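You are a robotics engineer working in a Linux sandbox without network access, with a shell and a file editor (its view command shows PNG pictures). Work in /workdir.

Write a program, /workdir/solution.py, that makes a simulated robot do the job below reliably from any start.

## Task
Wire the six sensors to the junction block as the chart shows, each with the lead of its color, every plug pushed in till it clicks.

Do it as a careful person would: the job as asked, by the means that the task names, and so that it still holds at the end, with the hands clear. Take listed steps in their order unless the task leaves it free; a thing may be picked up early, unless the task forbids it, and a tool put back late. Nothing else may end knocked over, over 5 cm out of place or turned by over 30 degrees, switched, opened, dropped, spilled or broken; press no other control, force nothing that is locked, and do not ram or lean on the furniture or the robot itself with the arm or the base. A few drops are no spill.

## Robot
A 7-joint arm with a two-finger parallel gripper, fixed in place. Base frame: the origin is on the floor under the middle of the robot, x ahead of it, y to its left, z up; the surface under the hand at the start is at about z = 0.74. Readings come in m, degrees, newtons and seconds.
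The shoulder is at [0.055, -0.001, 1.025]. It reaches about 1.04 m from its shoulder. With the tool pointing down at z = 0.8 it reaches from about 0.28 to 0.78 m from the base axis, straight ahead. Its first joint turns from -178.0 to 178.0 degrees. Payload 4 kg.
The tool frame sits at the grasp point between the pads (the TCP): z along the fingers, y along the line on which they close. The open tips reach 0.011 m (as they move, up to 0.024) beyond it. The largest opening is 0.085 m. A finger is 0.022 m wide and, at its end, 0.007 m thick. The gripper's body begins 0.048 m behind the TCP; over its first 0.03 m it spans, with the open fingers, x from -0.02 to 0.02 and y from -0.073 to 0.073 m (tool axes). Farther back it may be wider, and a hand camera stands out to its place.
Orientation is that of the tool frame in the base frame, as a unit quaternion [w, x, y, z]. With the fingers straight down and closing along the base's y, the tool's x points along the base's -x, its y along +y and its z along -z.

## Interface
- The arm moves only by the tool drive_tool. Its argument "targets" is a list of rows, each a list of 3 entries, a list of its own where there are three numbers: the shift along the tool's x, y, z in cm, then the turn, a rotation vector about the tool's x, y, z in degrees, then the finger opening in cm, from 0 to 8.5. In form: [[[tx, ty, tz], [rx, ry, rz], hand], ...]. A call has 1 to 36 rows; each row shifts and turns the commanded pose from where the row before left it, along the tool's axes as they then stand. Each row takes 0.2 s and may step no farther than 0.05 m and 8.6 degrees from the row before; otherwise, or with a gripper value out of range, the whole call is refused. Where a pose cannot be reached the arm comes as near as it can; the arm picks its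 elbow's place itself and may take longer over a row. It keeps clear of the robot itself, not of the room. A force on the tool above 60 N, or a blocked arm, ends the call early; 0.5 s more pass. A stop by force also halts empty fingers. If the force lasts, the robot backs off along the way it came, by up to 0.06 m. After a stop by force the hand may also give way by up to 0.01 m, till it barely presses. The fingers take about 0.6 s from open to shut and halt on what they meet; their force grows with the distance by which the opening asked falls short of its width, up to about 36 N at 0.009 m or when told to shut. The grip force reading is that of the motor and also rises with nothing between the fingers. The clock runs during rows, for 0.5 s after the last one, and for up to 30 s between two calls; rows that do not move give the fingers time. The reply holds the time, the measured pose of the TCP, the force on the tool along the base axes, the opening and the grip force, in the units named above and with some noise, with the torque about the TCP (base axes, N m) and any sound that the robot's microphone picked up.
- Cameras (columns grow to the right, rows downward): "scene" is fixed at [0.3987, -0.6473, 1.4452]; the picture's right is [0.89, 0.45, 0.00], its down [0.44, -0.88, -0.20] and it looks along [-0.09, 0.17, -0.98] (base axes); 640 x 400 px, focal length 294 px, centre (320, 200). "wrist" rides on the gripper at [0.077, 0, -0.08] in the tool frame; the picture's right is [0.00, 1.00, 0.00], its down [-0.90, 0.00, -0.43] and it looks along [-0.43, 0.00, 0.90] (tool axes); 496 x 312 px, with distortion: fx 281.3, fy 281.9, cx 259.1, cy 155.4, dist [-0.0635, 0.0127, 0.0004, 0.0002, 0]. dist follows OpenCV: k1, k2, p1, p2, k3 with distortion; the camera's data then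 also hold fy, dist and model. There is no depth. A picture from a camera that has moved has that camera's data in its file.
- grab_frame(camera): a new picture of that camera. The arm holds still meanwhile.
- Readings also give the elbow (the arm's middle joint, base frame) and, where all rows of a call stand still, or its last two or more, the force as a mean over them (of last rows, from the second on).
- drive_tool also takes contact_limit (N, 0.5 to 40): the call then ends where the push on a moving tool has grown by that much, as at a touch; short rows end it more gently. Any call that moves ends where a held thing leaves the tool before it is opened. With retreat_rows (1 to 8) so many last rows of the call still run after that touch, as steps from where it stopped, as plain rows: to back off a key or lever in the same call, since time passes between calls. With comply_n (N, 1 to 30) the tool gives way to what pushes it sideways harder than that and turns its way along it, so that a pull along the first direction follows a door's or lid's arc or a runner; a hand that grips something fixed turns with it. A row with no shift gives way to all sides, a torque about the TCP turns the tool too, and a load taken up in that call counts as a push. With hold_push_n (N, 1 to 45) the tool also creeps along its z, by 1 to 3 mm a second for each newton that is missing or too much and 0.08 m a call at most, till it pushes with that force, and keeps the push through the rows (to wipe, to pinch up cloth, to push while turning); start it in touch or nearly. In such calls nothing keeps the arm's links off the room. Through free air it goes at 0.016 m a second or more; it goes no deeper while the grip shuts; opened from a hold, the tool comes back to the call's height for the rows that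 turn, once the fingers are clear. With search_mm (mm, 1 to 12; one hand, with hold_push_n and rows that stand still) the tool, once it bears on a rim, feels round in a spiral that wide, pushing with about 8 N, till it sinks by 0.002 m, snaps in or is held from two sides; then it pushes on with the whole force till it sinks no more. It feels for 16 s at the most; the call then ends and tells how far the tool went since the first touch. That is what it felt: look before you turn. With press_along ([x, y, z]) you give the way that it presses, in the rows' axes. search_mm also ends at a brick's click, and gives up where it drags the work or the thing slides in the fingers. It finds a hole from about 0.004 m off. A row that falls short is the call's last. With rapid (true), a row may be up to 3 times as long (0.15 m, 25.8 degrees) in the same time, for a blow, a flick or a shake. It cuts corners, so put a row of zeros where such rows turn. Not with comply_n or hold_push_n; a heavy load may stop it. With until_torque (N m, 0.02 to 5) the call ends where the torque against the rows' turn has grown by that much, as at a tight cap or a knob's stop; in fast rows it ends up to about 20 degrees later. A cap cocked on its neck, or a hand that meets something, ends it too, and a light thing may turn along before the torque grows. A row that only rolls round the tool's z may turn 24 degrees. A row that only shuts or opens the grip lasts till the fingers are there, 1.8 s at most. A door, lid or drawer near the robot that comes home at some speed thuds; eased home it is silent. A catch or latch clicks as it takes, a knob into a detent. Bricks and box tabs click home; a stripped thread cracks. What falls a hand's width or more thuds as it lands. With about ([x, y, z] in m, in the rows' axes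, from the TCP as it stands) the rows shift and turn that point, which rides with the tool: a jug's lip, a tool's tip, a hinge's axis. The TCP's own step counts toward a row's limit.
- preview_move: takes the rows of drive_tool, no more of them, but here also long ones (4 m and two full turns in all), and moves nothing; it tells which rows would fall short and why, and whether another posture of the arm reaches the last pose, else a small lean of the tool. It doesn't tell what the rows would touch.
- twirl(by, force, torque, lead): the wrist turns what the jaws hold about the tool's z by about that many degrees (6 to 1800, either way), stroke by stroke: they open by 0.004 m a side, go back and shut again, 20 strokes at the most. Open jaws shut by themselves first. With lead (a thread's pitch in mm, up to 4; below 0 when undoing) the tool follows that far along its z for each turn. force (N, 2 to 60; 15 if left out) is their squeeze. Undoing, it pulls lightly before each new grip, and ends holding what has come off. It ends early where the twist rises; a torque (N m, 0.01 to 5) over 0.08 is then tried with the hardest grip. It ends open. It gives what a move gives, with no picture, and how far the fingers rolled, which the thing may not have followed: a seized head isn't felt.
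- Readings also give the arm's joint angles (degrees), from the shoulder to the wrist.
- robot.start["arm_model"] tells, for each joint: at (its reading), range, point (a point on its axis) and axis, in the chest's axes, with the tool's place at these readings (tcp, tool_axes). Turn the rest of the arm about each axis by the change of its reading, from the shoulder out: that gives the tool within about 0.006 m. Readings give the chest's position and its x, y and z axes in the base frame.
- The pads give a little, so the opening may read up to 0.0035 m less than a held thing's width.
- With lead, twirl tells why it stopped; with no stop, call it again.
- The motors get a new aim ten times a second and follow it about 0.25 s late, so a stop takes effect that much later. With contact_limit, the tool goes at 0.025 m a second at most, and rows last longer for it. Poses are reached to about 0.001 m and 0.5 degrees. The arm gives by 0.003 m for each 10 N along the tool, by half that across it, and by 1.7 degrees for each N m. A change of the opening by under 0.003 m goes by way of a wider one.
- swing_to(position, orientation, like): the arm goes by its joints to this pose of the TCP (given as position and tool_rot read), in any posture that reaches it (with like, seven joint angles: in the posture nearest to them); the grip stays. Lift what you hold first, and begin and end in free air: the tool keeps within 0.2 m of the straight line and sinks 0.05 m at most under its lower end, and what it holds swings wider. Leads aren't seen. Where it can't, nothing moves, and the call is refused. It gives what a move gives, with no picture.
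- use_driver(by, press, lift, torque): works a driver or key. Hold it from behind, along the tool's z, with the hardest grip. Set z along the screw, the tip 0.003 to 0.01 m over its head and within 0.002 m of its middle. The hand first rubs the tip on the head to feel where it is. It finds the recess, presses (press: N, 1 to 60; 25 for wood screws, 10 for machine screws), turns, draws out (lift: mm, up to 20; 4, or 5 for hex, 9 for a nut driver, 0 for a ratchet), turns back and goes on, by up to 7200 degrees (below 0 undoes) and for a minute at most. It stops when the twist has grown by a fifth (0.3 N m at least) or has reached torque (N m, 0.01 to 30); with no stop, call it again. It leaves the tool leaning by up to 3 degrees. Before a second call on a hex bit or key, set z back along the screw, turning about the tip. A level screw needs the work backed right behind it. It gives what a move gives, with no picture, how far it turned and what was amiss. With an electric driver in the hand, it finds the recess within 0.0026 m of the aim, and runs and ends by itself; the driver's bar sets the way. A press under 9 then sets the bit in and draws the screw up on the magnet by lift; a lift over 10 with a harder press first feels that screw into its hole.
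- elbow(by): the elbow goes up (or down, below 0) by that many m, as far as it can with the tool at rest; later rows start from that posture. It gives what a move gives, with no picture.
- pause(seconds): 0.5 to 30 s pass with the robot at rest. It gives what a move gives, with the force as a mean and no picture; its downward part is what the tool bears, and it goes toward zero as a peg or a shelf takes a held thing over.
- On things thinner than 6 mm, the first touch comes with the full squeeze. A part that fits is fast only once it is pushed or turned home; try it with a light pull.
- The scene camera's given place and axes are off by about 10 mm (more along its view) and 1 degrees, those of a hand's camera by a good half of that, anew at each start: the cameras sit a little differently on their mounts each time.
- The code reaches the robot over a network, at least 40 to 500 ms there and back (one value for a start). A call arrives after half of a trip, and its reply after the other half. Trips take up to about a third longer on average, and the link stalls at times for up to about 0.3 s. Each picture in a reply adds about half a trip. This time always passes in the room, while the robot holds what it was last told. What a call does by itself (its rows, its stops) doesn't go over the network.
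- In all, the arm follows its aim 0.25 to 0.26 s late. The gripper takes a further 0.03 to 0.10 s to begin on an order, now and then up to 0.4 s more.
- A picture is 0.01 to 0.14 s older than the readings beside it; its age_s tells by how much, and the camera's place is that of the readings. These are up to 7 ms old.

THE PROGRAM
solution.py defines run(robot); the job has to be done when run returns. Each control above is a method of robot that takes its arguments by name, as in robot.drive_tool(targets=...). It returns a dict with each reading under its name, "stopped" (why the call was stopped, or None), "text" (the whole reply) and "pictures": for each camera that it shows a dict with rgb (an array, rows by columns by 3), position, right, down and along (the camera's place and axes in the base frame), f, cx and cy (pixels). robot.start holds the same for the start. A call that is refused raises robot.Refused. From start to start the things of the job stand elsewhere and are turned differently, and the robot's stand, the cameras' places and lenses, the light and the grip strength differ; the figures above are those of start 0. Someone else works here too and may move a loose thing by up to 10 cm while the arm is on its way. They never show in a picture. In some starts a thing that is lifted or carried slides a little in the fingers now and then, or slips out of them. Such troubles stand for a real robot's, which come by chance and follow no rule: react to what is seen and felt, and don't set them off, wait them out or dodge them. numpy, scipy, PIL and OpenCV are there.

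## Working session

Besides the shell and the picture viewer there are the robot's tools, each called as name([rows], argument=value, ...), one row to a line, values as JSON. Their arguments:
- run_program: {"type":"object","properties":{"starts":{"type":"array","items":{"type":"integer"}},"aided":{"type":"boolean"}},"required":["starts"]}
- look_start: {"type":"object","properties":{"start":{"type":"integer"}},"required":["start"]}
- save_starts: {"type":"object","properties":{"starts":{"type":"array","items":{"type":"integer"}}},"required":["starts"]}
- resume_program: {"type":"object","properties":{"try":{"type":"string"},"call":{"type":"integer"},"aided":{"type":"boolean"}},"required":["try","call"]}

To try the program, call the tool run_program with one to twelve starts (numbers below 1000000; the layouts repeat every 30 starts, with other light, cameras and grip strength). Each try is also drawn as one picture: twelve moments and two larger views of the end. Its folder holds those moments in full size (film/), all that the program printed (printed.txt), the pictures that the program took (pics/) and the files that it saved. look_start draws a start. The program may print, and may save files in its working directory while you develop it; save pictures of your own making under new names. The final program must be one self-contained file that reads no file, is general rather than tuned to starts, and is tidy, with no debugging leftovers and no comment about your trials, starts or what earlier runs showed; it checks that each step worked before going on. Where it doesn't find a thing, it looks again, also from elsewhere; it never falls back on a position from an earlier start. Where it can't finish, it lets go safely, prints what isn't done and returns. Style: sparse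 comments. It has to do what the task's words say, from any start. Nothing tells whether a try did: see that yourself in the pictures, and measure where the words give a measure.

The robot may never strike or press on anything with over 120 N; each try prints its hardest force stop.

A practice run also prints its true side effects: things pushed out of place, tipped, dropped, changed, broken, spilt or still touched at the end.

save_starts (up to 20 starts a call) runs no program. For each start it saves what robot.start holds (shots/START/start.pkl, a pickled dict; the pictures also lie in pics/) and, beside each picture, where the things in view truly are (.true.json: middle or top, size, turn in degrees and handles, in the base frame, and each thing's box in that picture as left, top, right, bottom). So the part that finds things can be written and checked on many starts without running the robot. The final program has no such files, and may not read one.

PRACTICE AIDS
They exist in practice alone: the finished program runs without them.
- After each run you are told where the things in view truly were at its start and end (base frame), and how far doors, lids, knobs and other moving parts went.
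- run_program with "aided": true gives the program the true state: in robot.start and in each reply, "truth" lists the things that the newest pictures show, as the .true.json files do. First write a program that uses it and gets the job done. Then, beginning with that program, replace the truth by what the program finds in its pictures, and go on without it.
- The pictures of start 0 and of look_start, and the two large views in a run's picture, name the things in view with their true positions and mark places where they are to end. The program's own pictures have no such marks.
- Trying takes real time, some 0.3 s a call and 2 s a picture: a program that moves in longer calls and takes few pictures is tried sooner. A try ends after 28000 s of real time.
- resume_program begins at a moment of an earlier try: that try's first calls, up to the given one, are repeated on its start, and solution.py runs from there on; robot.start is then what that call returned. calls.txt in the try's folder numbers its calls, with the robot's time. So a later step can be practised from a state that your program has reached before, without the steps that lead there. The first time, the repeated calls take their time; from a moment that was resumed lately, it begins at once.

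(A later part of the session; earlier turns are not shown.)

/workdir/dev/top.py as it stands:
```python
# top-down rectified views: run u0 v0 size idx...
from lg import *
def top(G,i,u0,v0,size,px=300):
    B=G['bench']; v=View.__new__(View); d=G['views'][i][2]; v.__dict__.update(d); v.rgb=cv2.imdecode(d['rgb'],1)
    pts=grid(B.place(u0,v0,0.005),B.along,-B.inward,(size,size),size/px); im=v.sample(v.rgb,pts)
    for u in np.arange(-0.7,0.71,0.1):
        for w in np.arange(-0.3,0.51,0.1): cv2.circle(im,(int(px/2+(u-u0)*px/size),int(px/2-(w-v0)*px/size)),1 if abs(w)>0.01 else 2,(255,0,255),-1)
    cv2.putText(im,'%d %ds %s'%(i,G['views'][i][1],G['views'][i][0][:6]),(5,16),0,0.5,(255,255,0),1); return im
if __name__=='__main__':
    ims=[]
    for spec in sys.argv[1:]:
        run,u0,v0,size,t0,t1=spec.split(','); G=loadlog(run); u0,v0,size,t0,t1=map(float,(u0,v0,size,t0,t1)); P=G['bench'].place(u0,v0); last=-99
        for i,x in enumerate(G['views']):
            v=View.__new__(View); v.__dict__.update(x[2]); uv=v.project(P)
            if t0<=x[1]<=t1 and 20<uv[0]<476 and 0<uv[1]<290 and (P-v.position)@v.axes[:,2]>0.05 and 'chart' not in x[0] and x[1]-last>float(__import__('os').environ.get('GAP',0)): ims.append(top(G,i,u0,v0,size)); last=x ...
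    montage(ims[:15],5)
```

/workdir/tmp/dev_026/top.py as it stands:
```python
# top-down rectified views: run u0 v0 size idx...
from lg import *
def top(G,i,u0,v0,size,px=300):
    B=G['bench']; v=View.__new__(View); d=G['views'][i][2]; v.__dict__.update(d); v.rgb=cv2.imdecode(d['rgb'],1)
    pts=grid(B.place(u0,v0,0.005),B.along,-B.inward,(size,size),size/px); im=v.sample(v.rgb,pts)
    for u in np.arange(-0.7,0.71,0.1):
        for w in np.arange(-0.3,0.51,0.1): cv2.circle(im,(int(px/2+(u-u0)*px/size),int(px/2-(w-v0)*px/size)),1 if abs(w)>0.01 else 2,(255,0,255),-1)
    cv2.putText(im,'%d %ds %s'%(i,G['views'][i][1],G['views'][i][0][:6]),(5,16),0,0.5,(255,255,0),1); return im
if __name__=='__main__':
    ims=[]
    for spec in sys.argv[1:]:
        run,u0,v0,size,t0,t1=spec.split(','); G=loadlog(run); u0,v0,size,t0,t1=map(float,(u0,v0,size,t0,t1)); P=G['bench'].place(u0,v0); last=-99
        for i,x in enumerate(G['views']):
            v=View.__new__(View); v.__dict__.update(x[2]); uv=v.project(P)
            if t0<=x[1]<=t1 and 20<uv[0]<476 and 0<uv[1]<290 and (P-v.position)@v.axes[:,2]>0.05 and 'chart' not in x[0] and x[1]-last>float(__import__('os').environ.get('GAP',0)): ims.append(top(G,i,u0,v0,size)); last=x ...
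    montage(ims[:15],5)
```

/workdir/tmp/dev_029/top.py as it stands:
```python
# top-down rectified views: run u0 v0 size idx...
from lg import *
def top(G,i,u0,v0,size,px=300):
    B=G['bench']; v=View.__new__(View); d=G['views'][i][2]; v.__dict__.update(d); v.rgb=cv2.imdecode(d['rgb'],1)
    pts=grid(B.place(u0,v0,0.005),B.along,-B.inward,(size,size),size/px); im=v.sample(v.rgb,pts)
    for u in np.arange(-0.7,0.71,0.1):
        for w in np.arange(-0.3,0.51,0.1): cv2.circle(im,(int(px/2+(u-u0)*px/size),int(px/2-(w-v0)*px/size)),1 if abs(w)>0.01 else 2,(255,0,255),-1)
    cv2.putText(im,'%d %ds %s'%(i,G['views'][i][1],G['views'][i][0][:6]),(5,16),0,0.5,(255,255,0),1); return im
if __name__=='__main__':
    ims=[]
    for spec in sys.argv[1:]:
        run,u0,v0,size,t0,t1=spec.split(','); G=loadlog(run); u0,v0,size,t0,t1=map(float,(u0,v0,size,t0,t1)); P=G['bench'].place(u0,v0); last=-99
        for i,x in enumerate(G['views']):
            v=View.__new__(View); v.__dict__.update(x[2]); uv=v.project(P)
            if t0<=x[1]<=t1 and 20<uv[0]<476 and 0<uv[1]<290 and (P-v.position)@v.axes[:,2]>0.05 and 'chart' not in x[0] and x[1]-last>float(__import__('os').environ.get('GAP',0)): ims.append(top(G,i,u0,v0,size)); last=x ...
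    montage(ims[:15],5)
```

run_program(starts=[142,94,136,127])

```text
start 142: the program ran to its end; ended at 2028 s after 831 calls; force stops 0; side effects: none; picture: runs/034_start142/film.png
truly, at the start (base frame, m): yellow lead middle [0.19, -0.505, 0.776]; yellow plug middle [0.188, -0.615, 0.747], turned -171.0 degrees; yellow plug middle [0.144, -0.621, 0.748], turned -169.0 degrees; green lead middle [0.829, 0.012, 0.742]; green plug middle [0.885, -0.11, 0.747], turned -165.0 degrees; green plug middle [0.841, -0.122, 0.747], turned -165.0 degrees; orange lead middle [0.127, -0.727, 0.743]; orange plug middle [0.228, -0.813, 0.747], turned -169.0 degrees; orange plug middle [0.184, -0.822, 0.747], turned -169.0 degrees; blue lead middle [0.664, -0.143, 0.743]; blue plug middle [0.776, -0.217, 0.747], turned -133.0 degrees; blue plug middle [0.745, -0.25, 0.747], turned -133.0 degrees; red lead middle [0.621, -0.022, 0.743]; red plug middle [0.733, -0.096, 0.747], turned -133.0 degrees; red plug middle [0.703, -0.129, 0.747], turned -133.0 degrees; white lead middle [0.098, -0.649, 0.743]
truly, at the end (base frame, m): yellow lead middle [0.345, -0.213, 0.778]; yellow plug middle [0.259, -0.386, 0.78], turned -135.0 degrees; yellow plug middle [0.499, -0.146, 0.78], turned -134.0 degrees; green lead middle [0.292, -0.237, 0.765]; green plug middle [0.231, -0.414, 0.781], turned -135.0 degrees; green plug middle [0.471, -0.174, 0.78], turned -134.0 degrees; orange lead middle [0.301, -0.208, 0.764]; orange plug middle [0.287, -0.358, 0.78], turned -135.0 degrees; orange plug middle [0.443, -0.203, 0.78], turned -134.0 degrees; blue lead middle [0.236, -0.295, 0.77]; blue plug middle [0.174, -0.471, 0.78], turned -136.0 degrees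; blue plug middle [0.414, -0.231, 0.78], turned -134.0 degrees; red lead middle [0.209, -0.32, 0.766]; red plug middle [0.146, -0.499, 0.78], turned -135.0 degrees; red plug middle [0.386, -0.259, 0.781], turned -134.0 degrees; white lead middle [0.205, -0.292, 0.773]
All six sensors are wired.
cpu 135 views 134 2024.5  ['567:search yellow', '579:over yellow', '664:search yellow', '675:over yellow', '757:search yellow', '768:over yellow', '849:search yellow', '859:over yellow', '940:search yellow', '951:over yellow', '1034:search yellow', '1045:over yellow', '1130:search yellow', '1141:over yellow', '1678:search white', '1732:drag white', '1769:setdown', '1863:push False []', '1868:reseat', '1912:carry:the lead caught or slipped']

start 94: the program ran to its end; ended at 1835 s after 752 calls; force stops 0; side effects: none; picture: runs/034_start94/film.png
truly, at the start (base frame, m): yellow lead middle [0.099, -0.56, 0.744]; yellow plug middle [0.221, -0.59, 0.747], turned -150.0 degrees; yellow plug middle [0.182, -0.612, 0.747], turned -150.0 degrees; green lead middle [0.743, -0.093, 0.745]; green plug middle [0.83, -0.194, 0.747], turned -151.0 degrees; green plug middle [0.79, -0.216, 0.747], turned -151.0 degrees; orange lead middle [0.094, -0.744, 0.743]; orange plug middle [0.192, -0.835, 0.747], turned -143.0 degrees; orange plug middle [0.156, -0.862, 0.747], turned -143.0 degrees; blue lead middle [0.609, -0.203, 0.743]; blue plug middle [0.664, -0.316, 0.747], turned -149.0 degrees; blue plug middle [0.625, -0.339, 0.747], turned -149.0 degrees; red lead middle [0.73, 0.011, 0.743]; red plug middle [0.78, -0.113, 0.747], turned -167.0 degrees; red plug middle [0.736, -0.123, 0.747], turned -167.0 degrees; white lead middle [0.206, -0.637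, 0.745]
truly, at the end (base frame, m): yellow lead middle [0.338, -0.235, 0.76]; yellow plug middle [0.259, -0.386, 0.781], turned -136.0 degrees; yellow plug middle [0.499, -0.146, 0.78], turned -134.0 degrees; green lead middle [0.289, -0.235, 0.764]; green plug middle [0.231, -0.414, 0.781], turned -136.0 degrees; green plug middle [0.471, -0.174, 0.781], turned -134.0 degrees; orange lead middle [0.294, -0.209, 0.763]; orange plug middle [0.287, -0.358, 0.781], turned -136.0 degrees; orange plug middle [0.443, -0.203, 0.78], turned -134.0 degrees; blue lead middle [0.235, -0.292, 0.77]; blue plug middle [0.174, -0.471, 0.781], turned -136.0 degrees; blue plug middle [0.414, -0.231, 0.781], turned -134.0 degrees; red lead middle [0.21, -0.321, 0.766]; red plug middle [0.146, -0.499, 0.78], turned -136.0 degrees; red plug middle [0.386, -0.259, 0.781], turned -134.0 degrees; white lead middle [0.209, -0.302, 0.769]
All six sensors are wired.
cpu 151 views 146 1831.5  ['282:sight:the plug is not where it was', '1138:search white', '1195:drag white', 'near', '1269:search white', '1308:sight:the plug is not where it was', '1333:search white', '1366:drag white', '1396:setdown', '1405:sight:the plug is not where it was', '1428:search white', '1457:drag white', 'near', '1597:line_up:the plug has turned in the fingers', '1624:setdown']

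start 136: the program ran to its end; ended at 1792 s after 800 calls; force stops 0; side effects: cw white lead a on the floor; cw white lead b on the floor; picture: runs/034_start136/film.png
truly, at the start (base frame, m): yellow lead middle [0.593, -0.226, 0.745]; yellow plug middle [0.689, -0.132, 0.748], turned -56.0 degrees; yellow plug middle [0.714, -0.169, 0.748], turned -56.0 degrees; green lead middle [0.365, 0.628, 0.743]; orange lead middle [0.539, -0.44, 0.743]; orange plug middle [0.67, -0.413, 0.747], turned -88.0 degrees; orange plug middle [0.672, -0.458, 0.747], turned -88.0 degrees; blue lead middle [0.468, 0.399, 0.743]; red lead middle [0.61, 0.563, 0.743]; white lead middle [0.611, -0.202, 0.744]; white plug middle [0.734, -0.254, 0.747], turned -122.0 degrees; white plug middle [0.712, -0.292, 0.747], turned -121.0 degrees; wiring chart middle [0.659, 0.122, 0.873], turned -89.0 degrees
truly, at the end (base frame, m): yellow lead middle [0.375, 0.179, 0.767]; yellow plug middle [0.456, 0.01, 0.781], turned -90.0 degrees; yellow plug middle [0.456, 0.35, 0.781], turned -89.0 degrees; green lead middle [0.377, 0.138, 0.762]; green plug middle [0.456, -0.03, 0.781], turned -91.0 degrees; green plug middle [0.456, 0.309, 0.78], turned -89.0 degrees; orange lead middle [0.357, 0.16, 0.761]; orange plug middle [0.456, 0.05, 0.781], turned -90.0 degrees; orange plug middle [0.456, 0.27, 0.78], turned -89.0 degrees; blue lead middle [0.384, 0.064, 0.763]; blue plug middle [0.456, -0.11, 0.781], turned -91.0 degrees; blue plug middle [0.456, 0.23, 0.781], turned -89.0 degrees; red lead middle [0.371, 0.022, 0.766]; red plug middle [0.456, -0.15, 0.78], turned -91.0 degrees; red plug middle [0.456, 0.19, 0.781], turned -90.0 degrees; wiring chart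 middle [0.659, 0.122, 0.873], turned -89.0 degrees
Not wired: the white lead
cpu 267 views 179 1788.4  ['survey failed', '785:line_up:the plug has turned in the fingers', '810:setdown', '1174:search white', '1227:drag white', '1252:setdown', '1254:search white', '1310:drag white', '1336:setdown', '1338:search white', '1392:drag white', '1402:hold_for:the lead offers no hold', '1424:search white', '1479:drag white', '1489:hold_for:the lead offers no hold', '1510:search white', '1565:drag white', '1598:setdown', '1600:search white', '1709:drag white', '1709:hold_for:the lead offers no hold', '1732:search white', '1754:drag white', '1754:hold_for:the lead offers no hold']

start 127: the program ran to its end; ended at 1590 s after 634 calls; force stops 0; side effects: none; picture: runs/034_start127/film.png
truly, at the start (base frame, m): yellow lead middle [0.53, -0.368, 0.743]; yellow plug middle [0.663, -0.34, 0.747], turned -93.0 degrees; yellow plug middle [0.661, -0.385, 0.747], turned -93.0 degrees; green lead middle [0.379, 0.429, 0.745]; green plug middle [0.494, 0.5, 0.747], turned -68.0 degrees; green plug middle [0.509, 0.457, 0.749], turned -67.0 degrees; orange lead middle [0.618, -0.541, 0.743]; orange plug middle [0.75, -0.515, 0.747], turned -114.0 degrees; orange plug middle [0.732, -0.556, 0.747], turned -114.0 degrees; blue lead middle [0.555, 0.291, 0.743]; blue plug middle [0.687, 0.269, 0.747], turned -109.0 degrees; blue plug middle [0.672, 0.226, 0.747], turned -109.0 degrees; red lead middle [0.472, 0.42, 0.743]; red plug middle [0.608, 0.431, 0.747], turned -93.0 degrees; red plug middle [0.599, 0.387, 0.747], turned -90.0 degrees; white lead middle [0.519, -0.5, 0.743]
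truly, at the end (base frame, m): yellow lead middle [0.375, 0.029, 0.765]; yellow plug middle [0.456, -0.14, 0.781], turned -91.0 degrees; yellow plug middle [0.456, 0.199, 0.78], turned -89.0 degrees; green lead middle [0.376, -0.012, 0.761]; green plug middle [0.456, -0.18, 0.781], turned -91.0 degrees; green plug middle [0.456, 0.159, 0.78], turned -89.0 degrees; orange lead middle [0.35, 0.002, 0.771]; orange plug middle [0.456, -0.1, 0.781], turned -90.0 degrees; orange plug middle [0.456, 0.12, 0.781], turned -90.0 degrees; blue lead middle [0.373, -0.09, 0.769]; blue plug middle [0.456, -0.26, 0.78], turned -91.0 degrees; blue plug middle [0.456, 0.08, 0.781], turned -89.0 degrees; red lead middle [0.388, -0.127, 0.774]; red plug middle [0.456, 0.04, 0.781], turned -90.0 degrees; red plug middle [0.456, -0.299, 0.78], turned -93.0 degrees; white lead middle [0.359, -0.112, 0.758]
All six sensors are wired.
cpu 98 views 116 1585.9  ['488:sight:the plug is not where it was', '934:search red', '974:drag red', '1009:setdown', '1213:search orange', '1280:pick_up:the plug is hemmed in', '1352:setdown', '1400:carry:the lead caught or slipped']
```

```bash
cd /workdir; grep -v "view\|drive" runs/034_start136/log.txt | awk '$1>950' | cut -c1-260 | head -80
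```

```text
 965.3  refit c[0.2, -0.2, 19.3] pitch0.3 yaw-0.0 0.0149
 973.5  pushed True ['snap'] off [0.  1.1 1.4]
 986.1 scan white[0.389, 0.231, 0.007] y-32 p0 b0.88 n0.81; white[0.35, 0.254, 0.007] y-32 p0 b0.91 n0.82; yellow[0.272, 0.234, 0.007] y33 p0 b0.94 n0.73; yellow[0.235, 0.209, 0.007] y34 p0 b0.92 n0.76
 986.1 WIRE yellow[0.272, 0.234, 0.007] y33 p0 b0.94 n0.73 flip1 tilt10 roll0 op0.026 cost0.3 direct []
1006.5  sight yellow[0.272, 0.235, 0.007] y33 p0 b0.97 n0.83
1006.5  take yellow[0.272, 0.235, 0.007] y33 p0 b0.97 n0.83 flip1 tilt10 roll0 op0.026 cost0.3 direct 
1012.8  took 0.0152 c[-0.4, -0.0, 19.4] pitch9.8 yaw-0.0 off [ 0.   0.7 -0.3]
1067.4  laid [-0.41, -0.02, 0.0]
1075.1  refit c[-0.2, 0.1, 19.2] pitch10.0 yaw0.1 0.0149
1083.0  pushed True ['snap'] off [0.1 1.2 1.7]
1102.6 scan yellow[-0.437, -0.003, 0.007] y25 p0 b0.94 n0.77; white[0.397, 0.259, 0.007] y-46 p0 b0.87 n0.82 crowded; white[0.384, 0.269, 0.007] y-37 p0 b0.85 n0.82 crowded
1102.6 WIRE yellow[-0.437, -0.003, 0.007] y25 p0 b0.94 n0.77 flip1 tilt0 roll0 op0.026 cost0.0 direct ['S']
1109.4  sight yellow[-0.437, -0.003, 0.007] y25 p0 b0.94 n0.86
1109.4  take yellow[-0.437, -0.003, 0.007] y25 p0 b0.94 n0.86 flip1 tilt0 roll0 op0.026 cost0.0 direct 
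1116.7  took 0.0149 c[-0.2, 0.0, 18.5] pitch-0.0 yaw0.0 off [-0.   0.6  0.2]
1151.8  refit c[-0.4, -0.1, 19.4] pitch0.4 yaw0.4 0.0149
1162.4  pushed True ['snap'] off [0.  1.1 1.3]
1174.3 scan white[0.397, 0.259, 0.007] y-46 p0 b0.87 n0.82 crowded; white[0.384, 0.269, 0.007] y-37 p0 b0.85 n0.82 crowded
1174.3 SEARCH white
1193.8 scan white[0.397, 0.259, 0.007] y-45 p0 b0.86 n0.84 crowded; white[0.384, 0.269, 0.007] y-36 p0 b0.85 n0.84 crowded
1210.9 scan white[0.397, 0.259, 0.007] y-45 p0 b0.86 n0.84 crowded; white[0.384, 0.269, 0.007] y-36 p0 b0.85 n0.84 crowded
1221.0 scan white[0.384, 0.27, 0.007] y-36 p0 b0.85 n0.90 crowded; white[0.397, 0.259, 0.007] y-45 p0 b0.83 n0.88 crowded
1227.2 scan white[0.398, 0.259, 0.007] y-46 p0 b0.87 n0.92 crowded; white[0.384, 0.27, 0.007] y-37 p0 b0.85 n0.94 crowded
1227.2 DRAG white
1227.2  hold [0.346, 0.208, 0.025] 0.026
1232.2 scan white[0.395, 0.259, 0.007] y123 p0 b0.76 n0.50 crowded; white[0.384, 0.269, 0.007] y154 p0 b0.71 n0.52 crowded
1232.2  hold [0.321, 0.181, 0.025] 0.026
1252.0  set down [0.44, 0.16, 0.0]
1254.6 scan white[0.438, 0.17, 0.007] y-51 p0 b0.87 n0.86 crowded; white[0.428, 0.182, 0.007] y-48 p0 b0.87 n0.89 crowded
1254.6 SEARCH white
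1279.3 scan white[0.437, 0.17, 0.007] y-50 p0 b0.85 n0.84 crowded; white[0.427, 0.182, 0.007] y-47 p0 b0.84 n0.82 crowded
1296.8 scan white[0.437, 0.17, 0.007] y-50 p0 b0.85 n0.84 crowded; white[0.427, 0.182, 0.007] y-47 p0 b0.84 n0.82 crowded
1302.4 scan white[0.438, 0.169, 0.007] y-51 p0 b0.84 n0.90 crowded; white[0.428, 0.182, 0.007] y-48 p0 b0.82 n0.92 crowded
1310.6 scan white[0.428, 0.183, 0.007] y-47 p0 b0.87 n0.93 crowded; white[0.438, 0.17, 0.007] y-50 p0 b0.86 n0.92 crowded
1310.6 DRAG white
1310.6  hold [0.36, 0.115, 0.025] 0.026
1315.9 scan white[0.429, 0.165, 0.007] y116 p0 b0.66 n0.36 crowded; white[0.428, 0.183, 0.007] y-47 p0 b0.87 n0.93 crowded
1315.9  hold [0.327, 0.091, 0.025] 0.026
1336.4  set down [0.48, 0.08, 0.0]
1338.9 scan white[0.473, 0.112, 0.007] y-47 p0 b0.84 n0.88 crowded; white[0.463, 0.124, 0.007] y-46 p0 b0.82 n0.89 crowded
1338.9 SEARCH white
1361.5 scan white[0.463, 0.124, 0.007] y-46 p0 b0.83 n0.84 crowded; white[0.472, 0.112, 0.007] y-47 p0 b0.82 n0.83 crowded
1378.9 scan white[0.463, 0.124, 0.007] y-46 p0 b0.83 n0.84 crowded; white[0.472, 0.112, 0.007] y-47 p0 b0.82 n0.83 crowded
1387.0 scan white[0.462, 0.124, 0.007] y-46 p0 b0.86 n0.79 crowded; white[0.472, 0.112, 0.007] y-47 p0 b0.81 n0.79 crowded
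1392.8 scan white[0.473, 0.112, 0.007] y-47 p0 b0.84 n0.90 crowded; white[0.463, 0.124, 0.007] y-46 p0 b0.83 n0.92 crowded
1392.8 DRAG white
1392.8  hold [0.34, 0.013, 0.025] 0.026
1402.7 scan white[0.473, 0.112, 0.007] y-47 p0 b0.84 n0.90 crowded; white[0.463, 0.124, 0.007] y-46 p0 b0.83 n0.92 crowded
1402.7 !! TROUBLE in hold_for the lead offers no hold | None | w 0.0847 [0.309, -0.047, 0.134] 
1424.0 scan white[0.463, 0.124, 0.007] y-46 p0 b0.85 n0.81 crowded; white[0.472, 0.112, 0.007] y-47 p0 b0.83 n0.84 crowded
1424.0 SEARCH white
1448.6 scan white[0.463, 0.125, 0.007] y-46 p0 b0.84 n0.86 crowded; white[0.472, 0.112, 0.007] y-47 p0 b0.82 n0.84 crowded
1465.2 scan white[0.463, 0.125, 0.007] y-46 p0 b0.84 n0.86 crowded; white[0.472, 0.112, 0.007] y-47 p0 b0.82 n0.84 crowded
1473.3 scan white[0.462, 0.124, 0.007] y-45 p0 b0.85 n0.78 crowded; white[0.472, 0.112, 0.007] y-47 p0 b0.81 n0.79 crowded
1479.1 scan white[0.473, 0.112, 0.007] y-47 p0 b0.83 n0.92 crowded; white[0.463, 0.124, 0.007] y-46 p0 b0.83 n0.90 crowded
1479.1 DRAG white
1479.1  hold [0.332, 0.008, 0.025] 0.026
1489.1 scan white[0.326, 0.007, 0.007] y112 p0 b0.59 n0.39; white[0.473, 0.112, 0.007] y-47 p0 b0.83 n0.92 crowded; white[0.463, 0.124, 0.007] y-46 p0 b0.83 n0.90 crowded
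1489.1 !! TROUBLE in hold_for the lead offers no hold | None | w 0.0847 [0.303, -0.052, 0.132] 
1510.1 scan white[0.462, 0.124, 0.007] y-46 p0 b0.84 n0.84 crowded; white[0.472, 0.112, 0.007] y-47 p0 b0.81 n0.84 crowded
1510.1 SEARCH white
1534.4 scan white[0.463, 0.124, 0.007] y-46 p0 b0.85 n0.83 crowded; white[0.473, 0.112, 0.007] y-47 p0 b0.82 n0.85 crowded
1551.5 scan white[0.463, 0.124, 0.007] y-46 p0 b0.85 n0.83 crowded; white[0.473, 0.112, 0.007] y-47 p0 b0.82 n0.85 crowded
1559.6 scan white[0.462, 0.124, 0.007] y-46 p0 b0.86 n0.79 crowded; white[0.472, 0.112, 0.007] y-47 p0 b0.81 n0.78 crowded
1565.3 scan white[0.473, 0.112, 0.007] y-47 p0 b0.84 n0.89 crowded; white[0.463, 0.124, 0.007] y-47 p0 b0.83 n0.89 crowded
1565.3 DRAG white
1565.3  hold [0.335, 0.01, 0.025] 0.026
1575.1 scan white[0.327, 0.008, 0.007] y112 p0 b0.59 n0.39; white[0.473, 0.112, 0.007] y-47 p0 b0.84 n0.89 crowded; white[0.463, 0.124, 0.007] y-47 p0 b0.83 n0.89 crowded
1575.1  hold [0.326, 0.004, 0.025] 0.014
1598.0  set down [0.48, 0.08, 0.0]
1600.6 scan 
1600.6 SEARCH white
1620.6 scan 
1629.6 scan 
1633.0 scan 
1637.1 scan 
1640.4 scan 
1644.5 scan 
1651.4 scan 
1655.7 scan 
```

View /workdir/runs/034_start136/film.png

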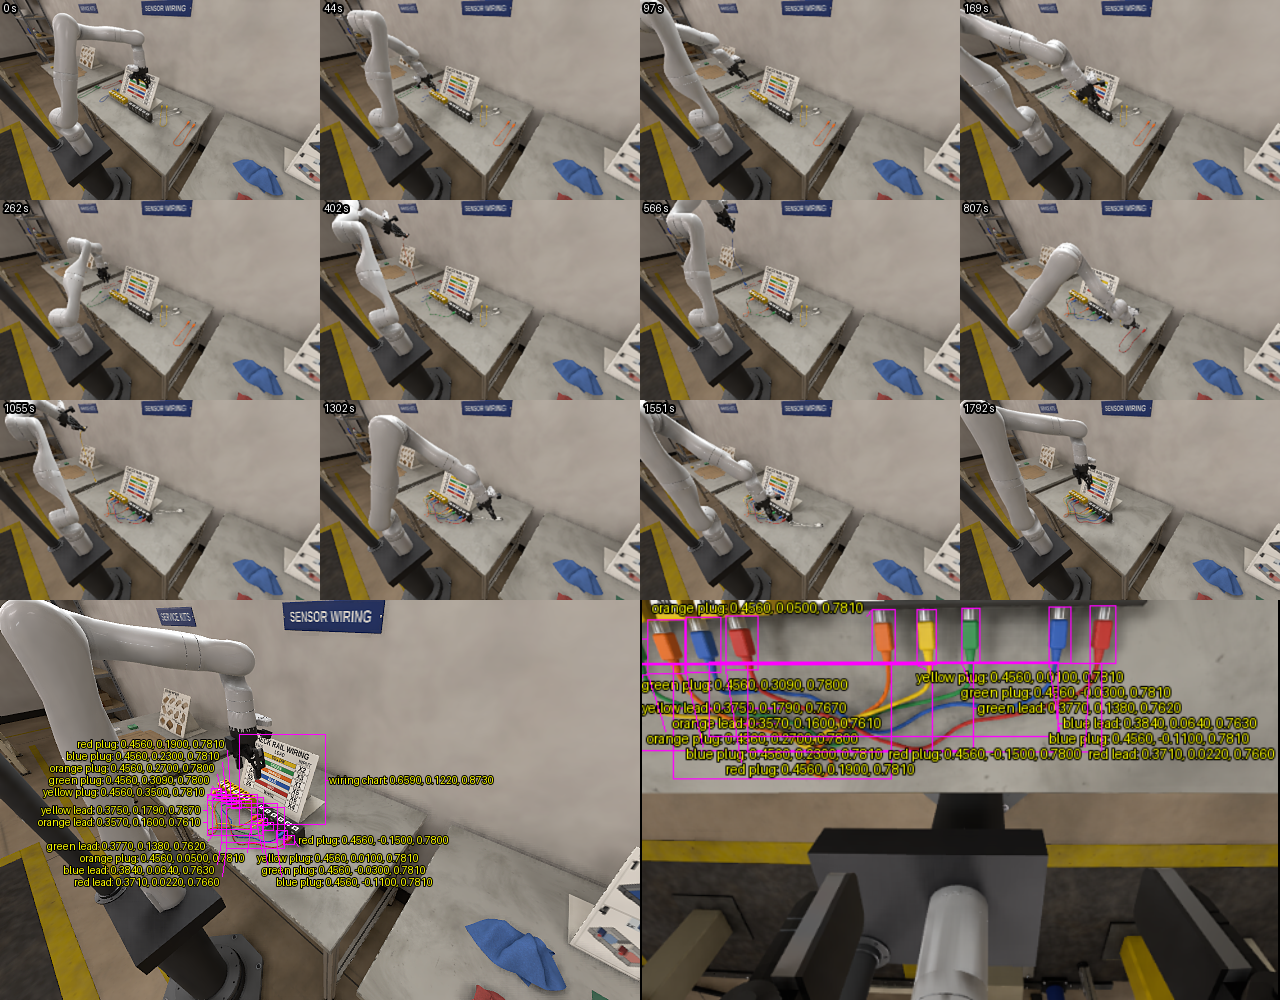

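```bash
cd /workdir; cat dev/show.sh; cat dev/tops.py | head -40; dev/show.sh 034_start136 1225 1345 400
```

```text
#!/bin/sh
# run from to
grep -v -e '   view' -e ' scan ' -e 'drive {.contact_limit.: [4-9]}' -e 'hold_push' runs/$1/log.txt | awk -v a=$2 -v b=$3 '$1>=a && $1<=b' | cut -c1-${4:-135}
# run,u,v,size,t : the last view at or before t
from top import *
ims=[];L={}
for spec in sys.argv[1:]:
    run,u0,v0,size,t=spec.split(','); G=L.setdefault(run,None) or loadlog(run); L[run]=G; u0,v0,size,t=map(float,(u0,v0,size,t)); P=G['bench'].place(u0,v0); best=None
    for i,x in enumerate(G['views']):
        v=View.__new__(View); v.__dict__.update(x[2]); uv=v.project(P)
        if x[1]<=t+0.1 and 20<uv[0]<476 and 0<uv[1]<290 and (P-v.position)@v.axes[:,2]>0.05 and 'chart' not in x[0]: best=i
    ims.append(top(G,best,u0,v0,size))
montage(ims,5)
1227.2 DRAG white
1227.2  hold [0.346, 0.208, 0.025] 0.026
1232.2  hold [0.321, 0.181, 0.025] 0.026
1252.0  set down [0.44, 0.16, 0.0]
1254.6 SEARCH white
1310.6 DRAG white
1310.6  hold [0.36, 0.115, 0.025] 0.026
1315.9  hold [0.327, 0.091, 0.025] 0.026
1336.4  set down [0.48, 0.08, 0.0]
1338.9 SEARCH white
```

View /workdir/tmp/a.png

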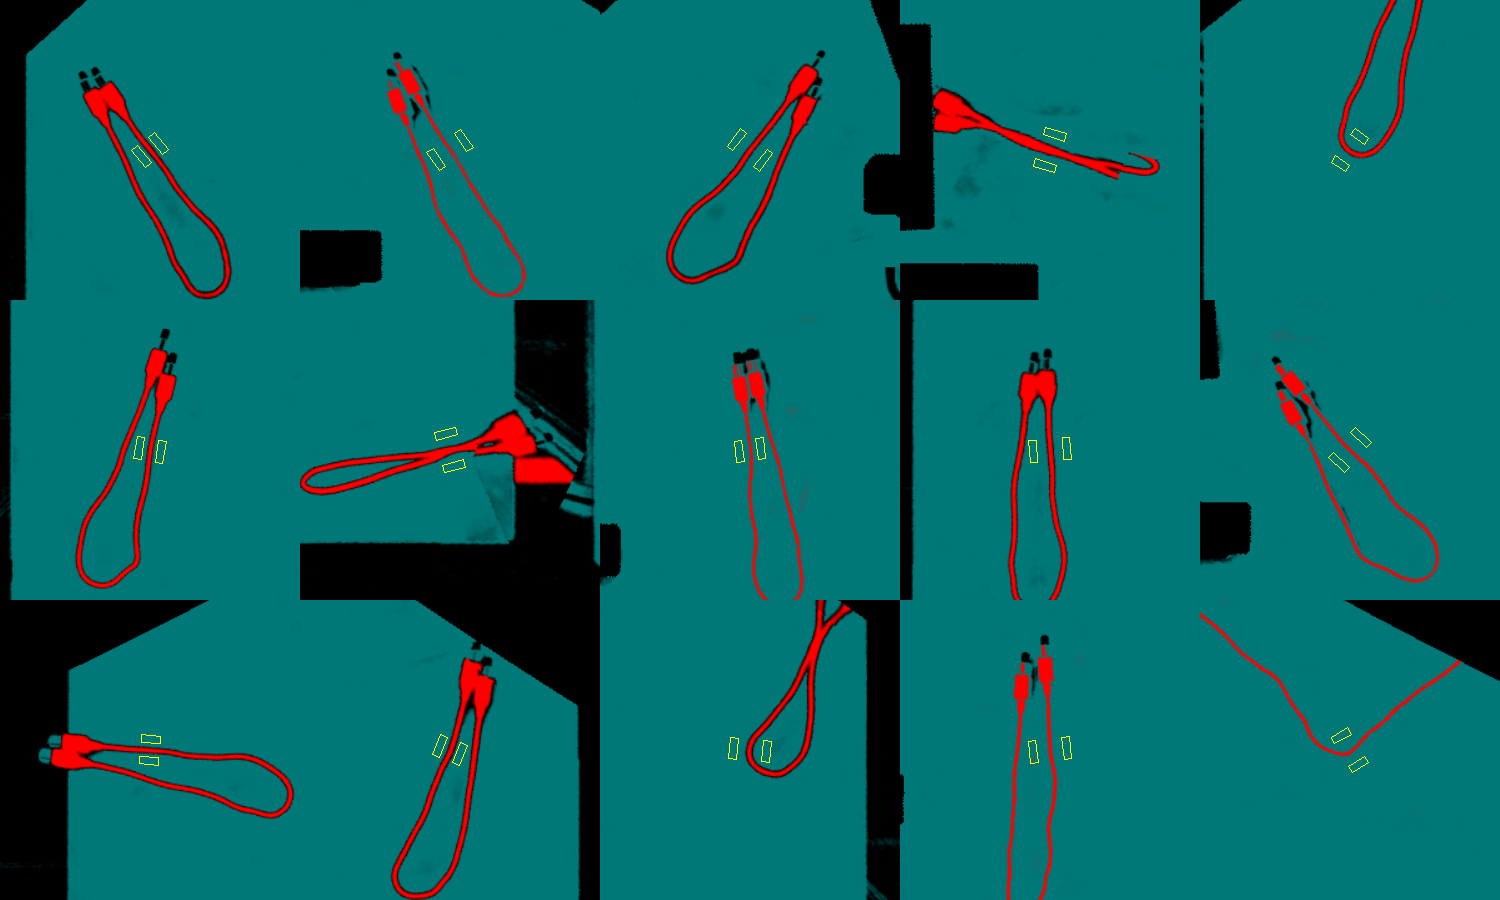

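```bash
cd /workdir; python3 dev/tops.py 034_start136,0.38,0.2,0.4,990 034_start136,0.38,0.2,0.4,1175 034_start136,0.38,0.2,0.4,1227 034_start136,0.34,0.18,0.4,1233 034_start136,0.38,0.12,0.4,1255 034_start136,0.38,0.12,0.4,1311 034_start136,0.36,0.1,0.4,1316 034_start136,0.4,0.05,0.4,1339 034_start136,0.4,0.05,0.4,1393 034_start136,0.36,0.03,0.4,1403
```

```text
(no output)
```

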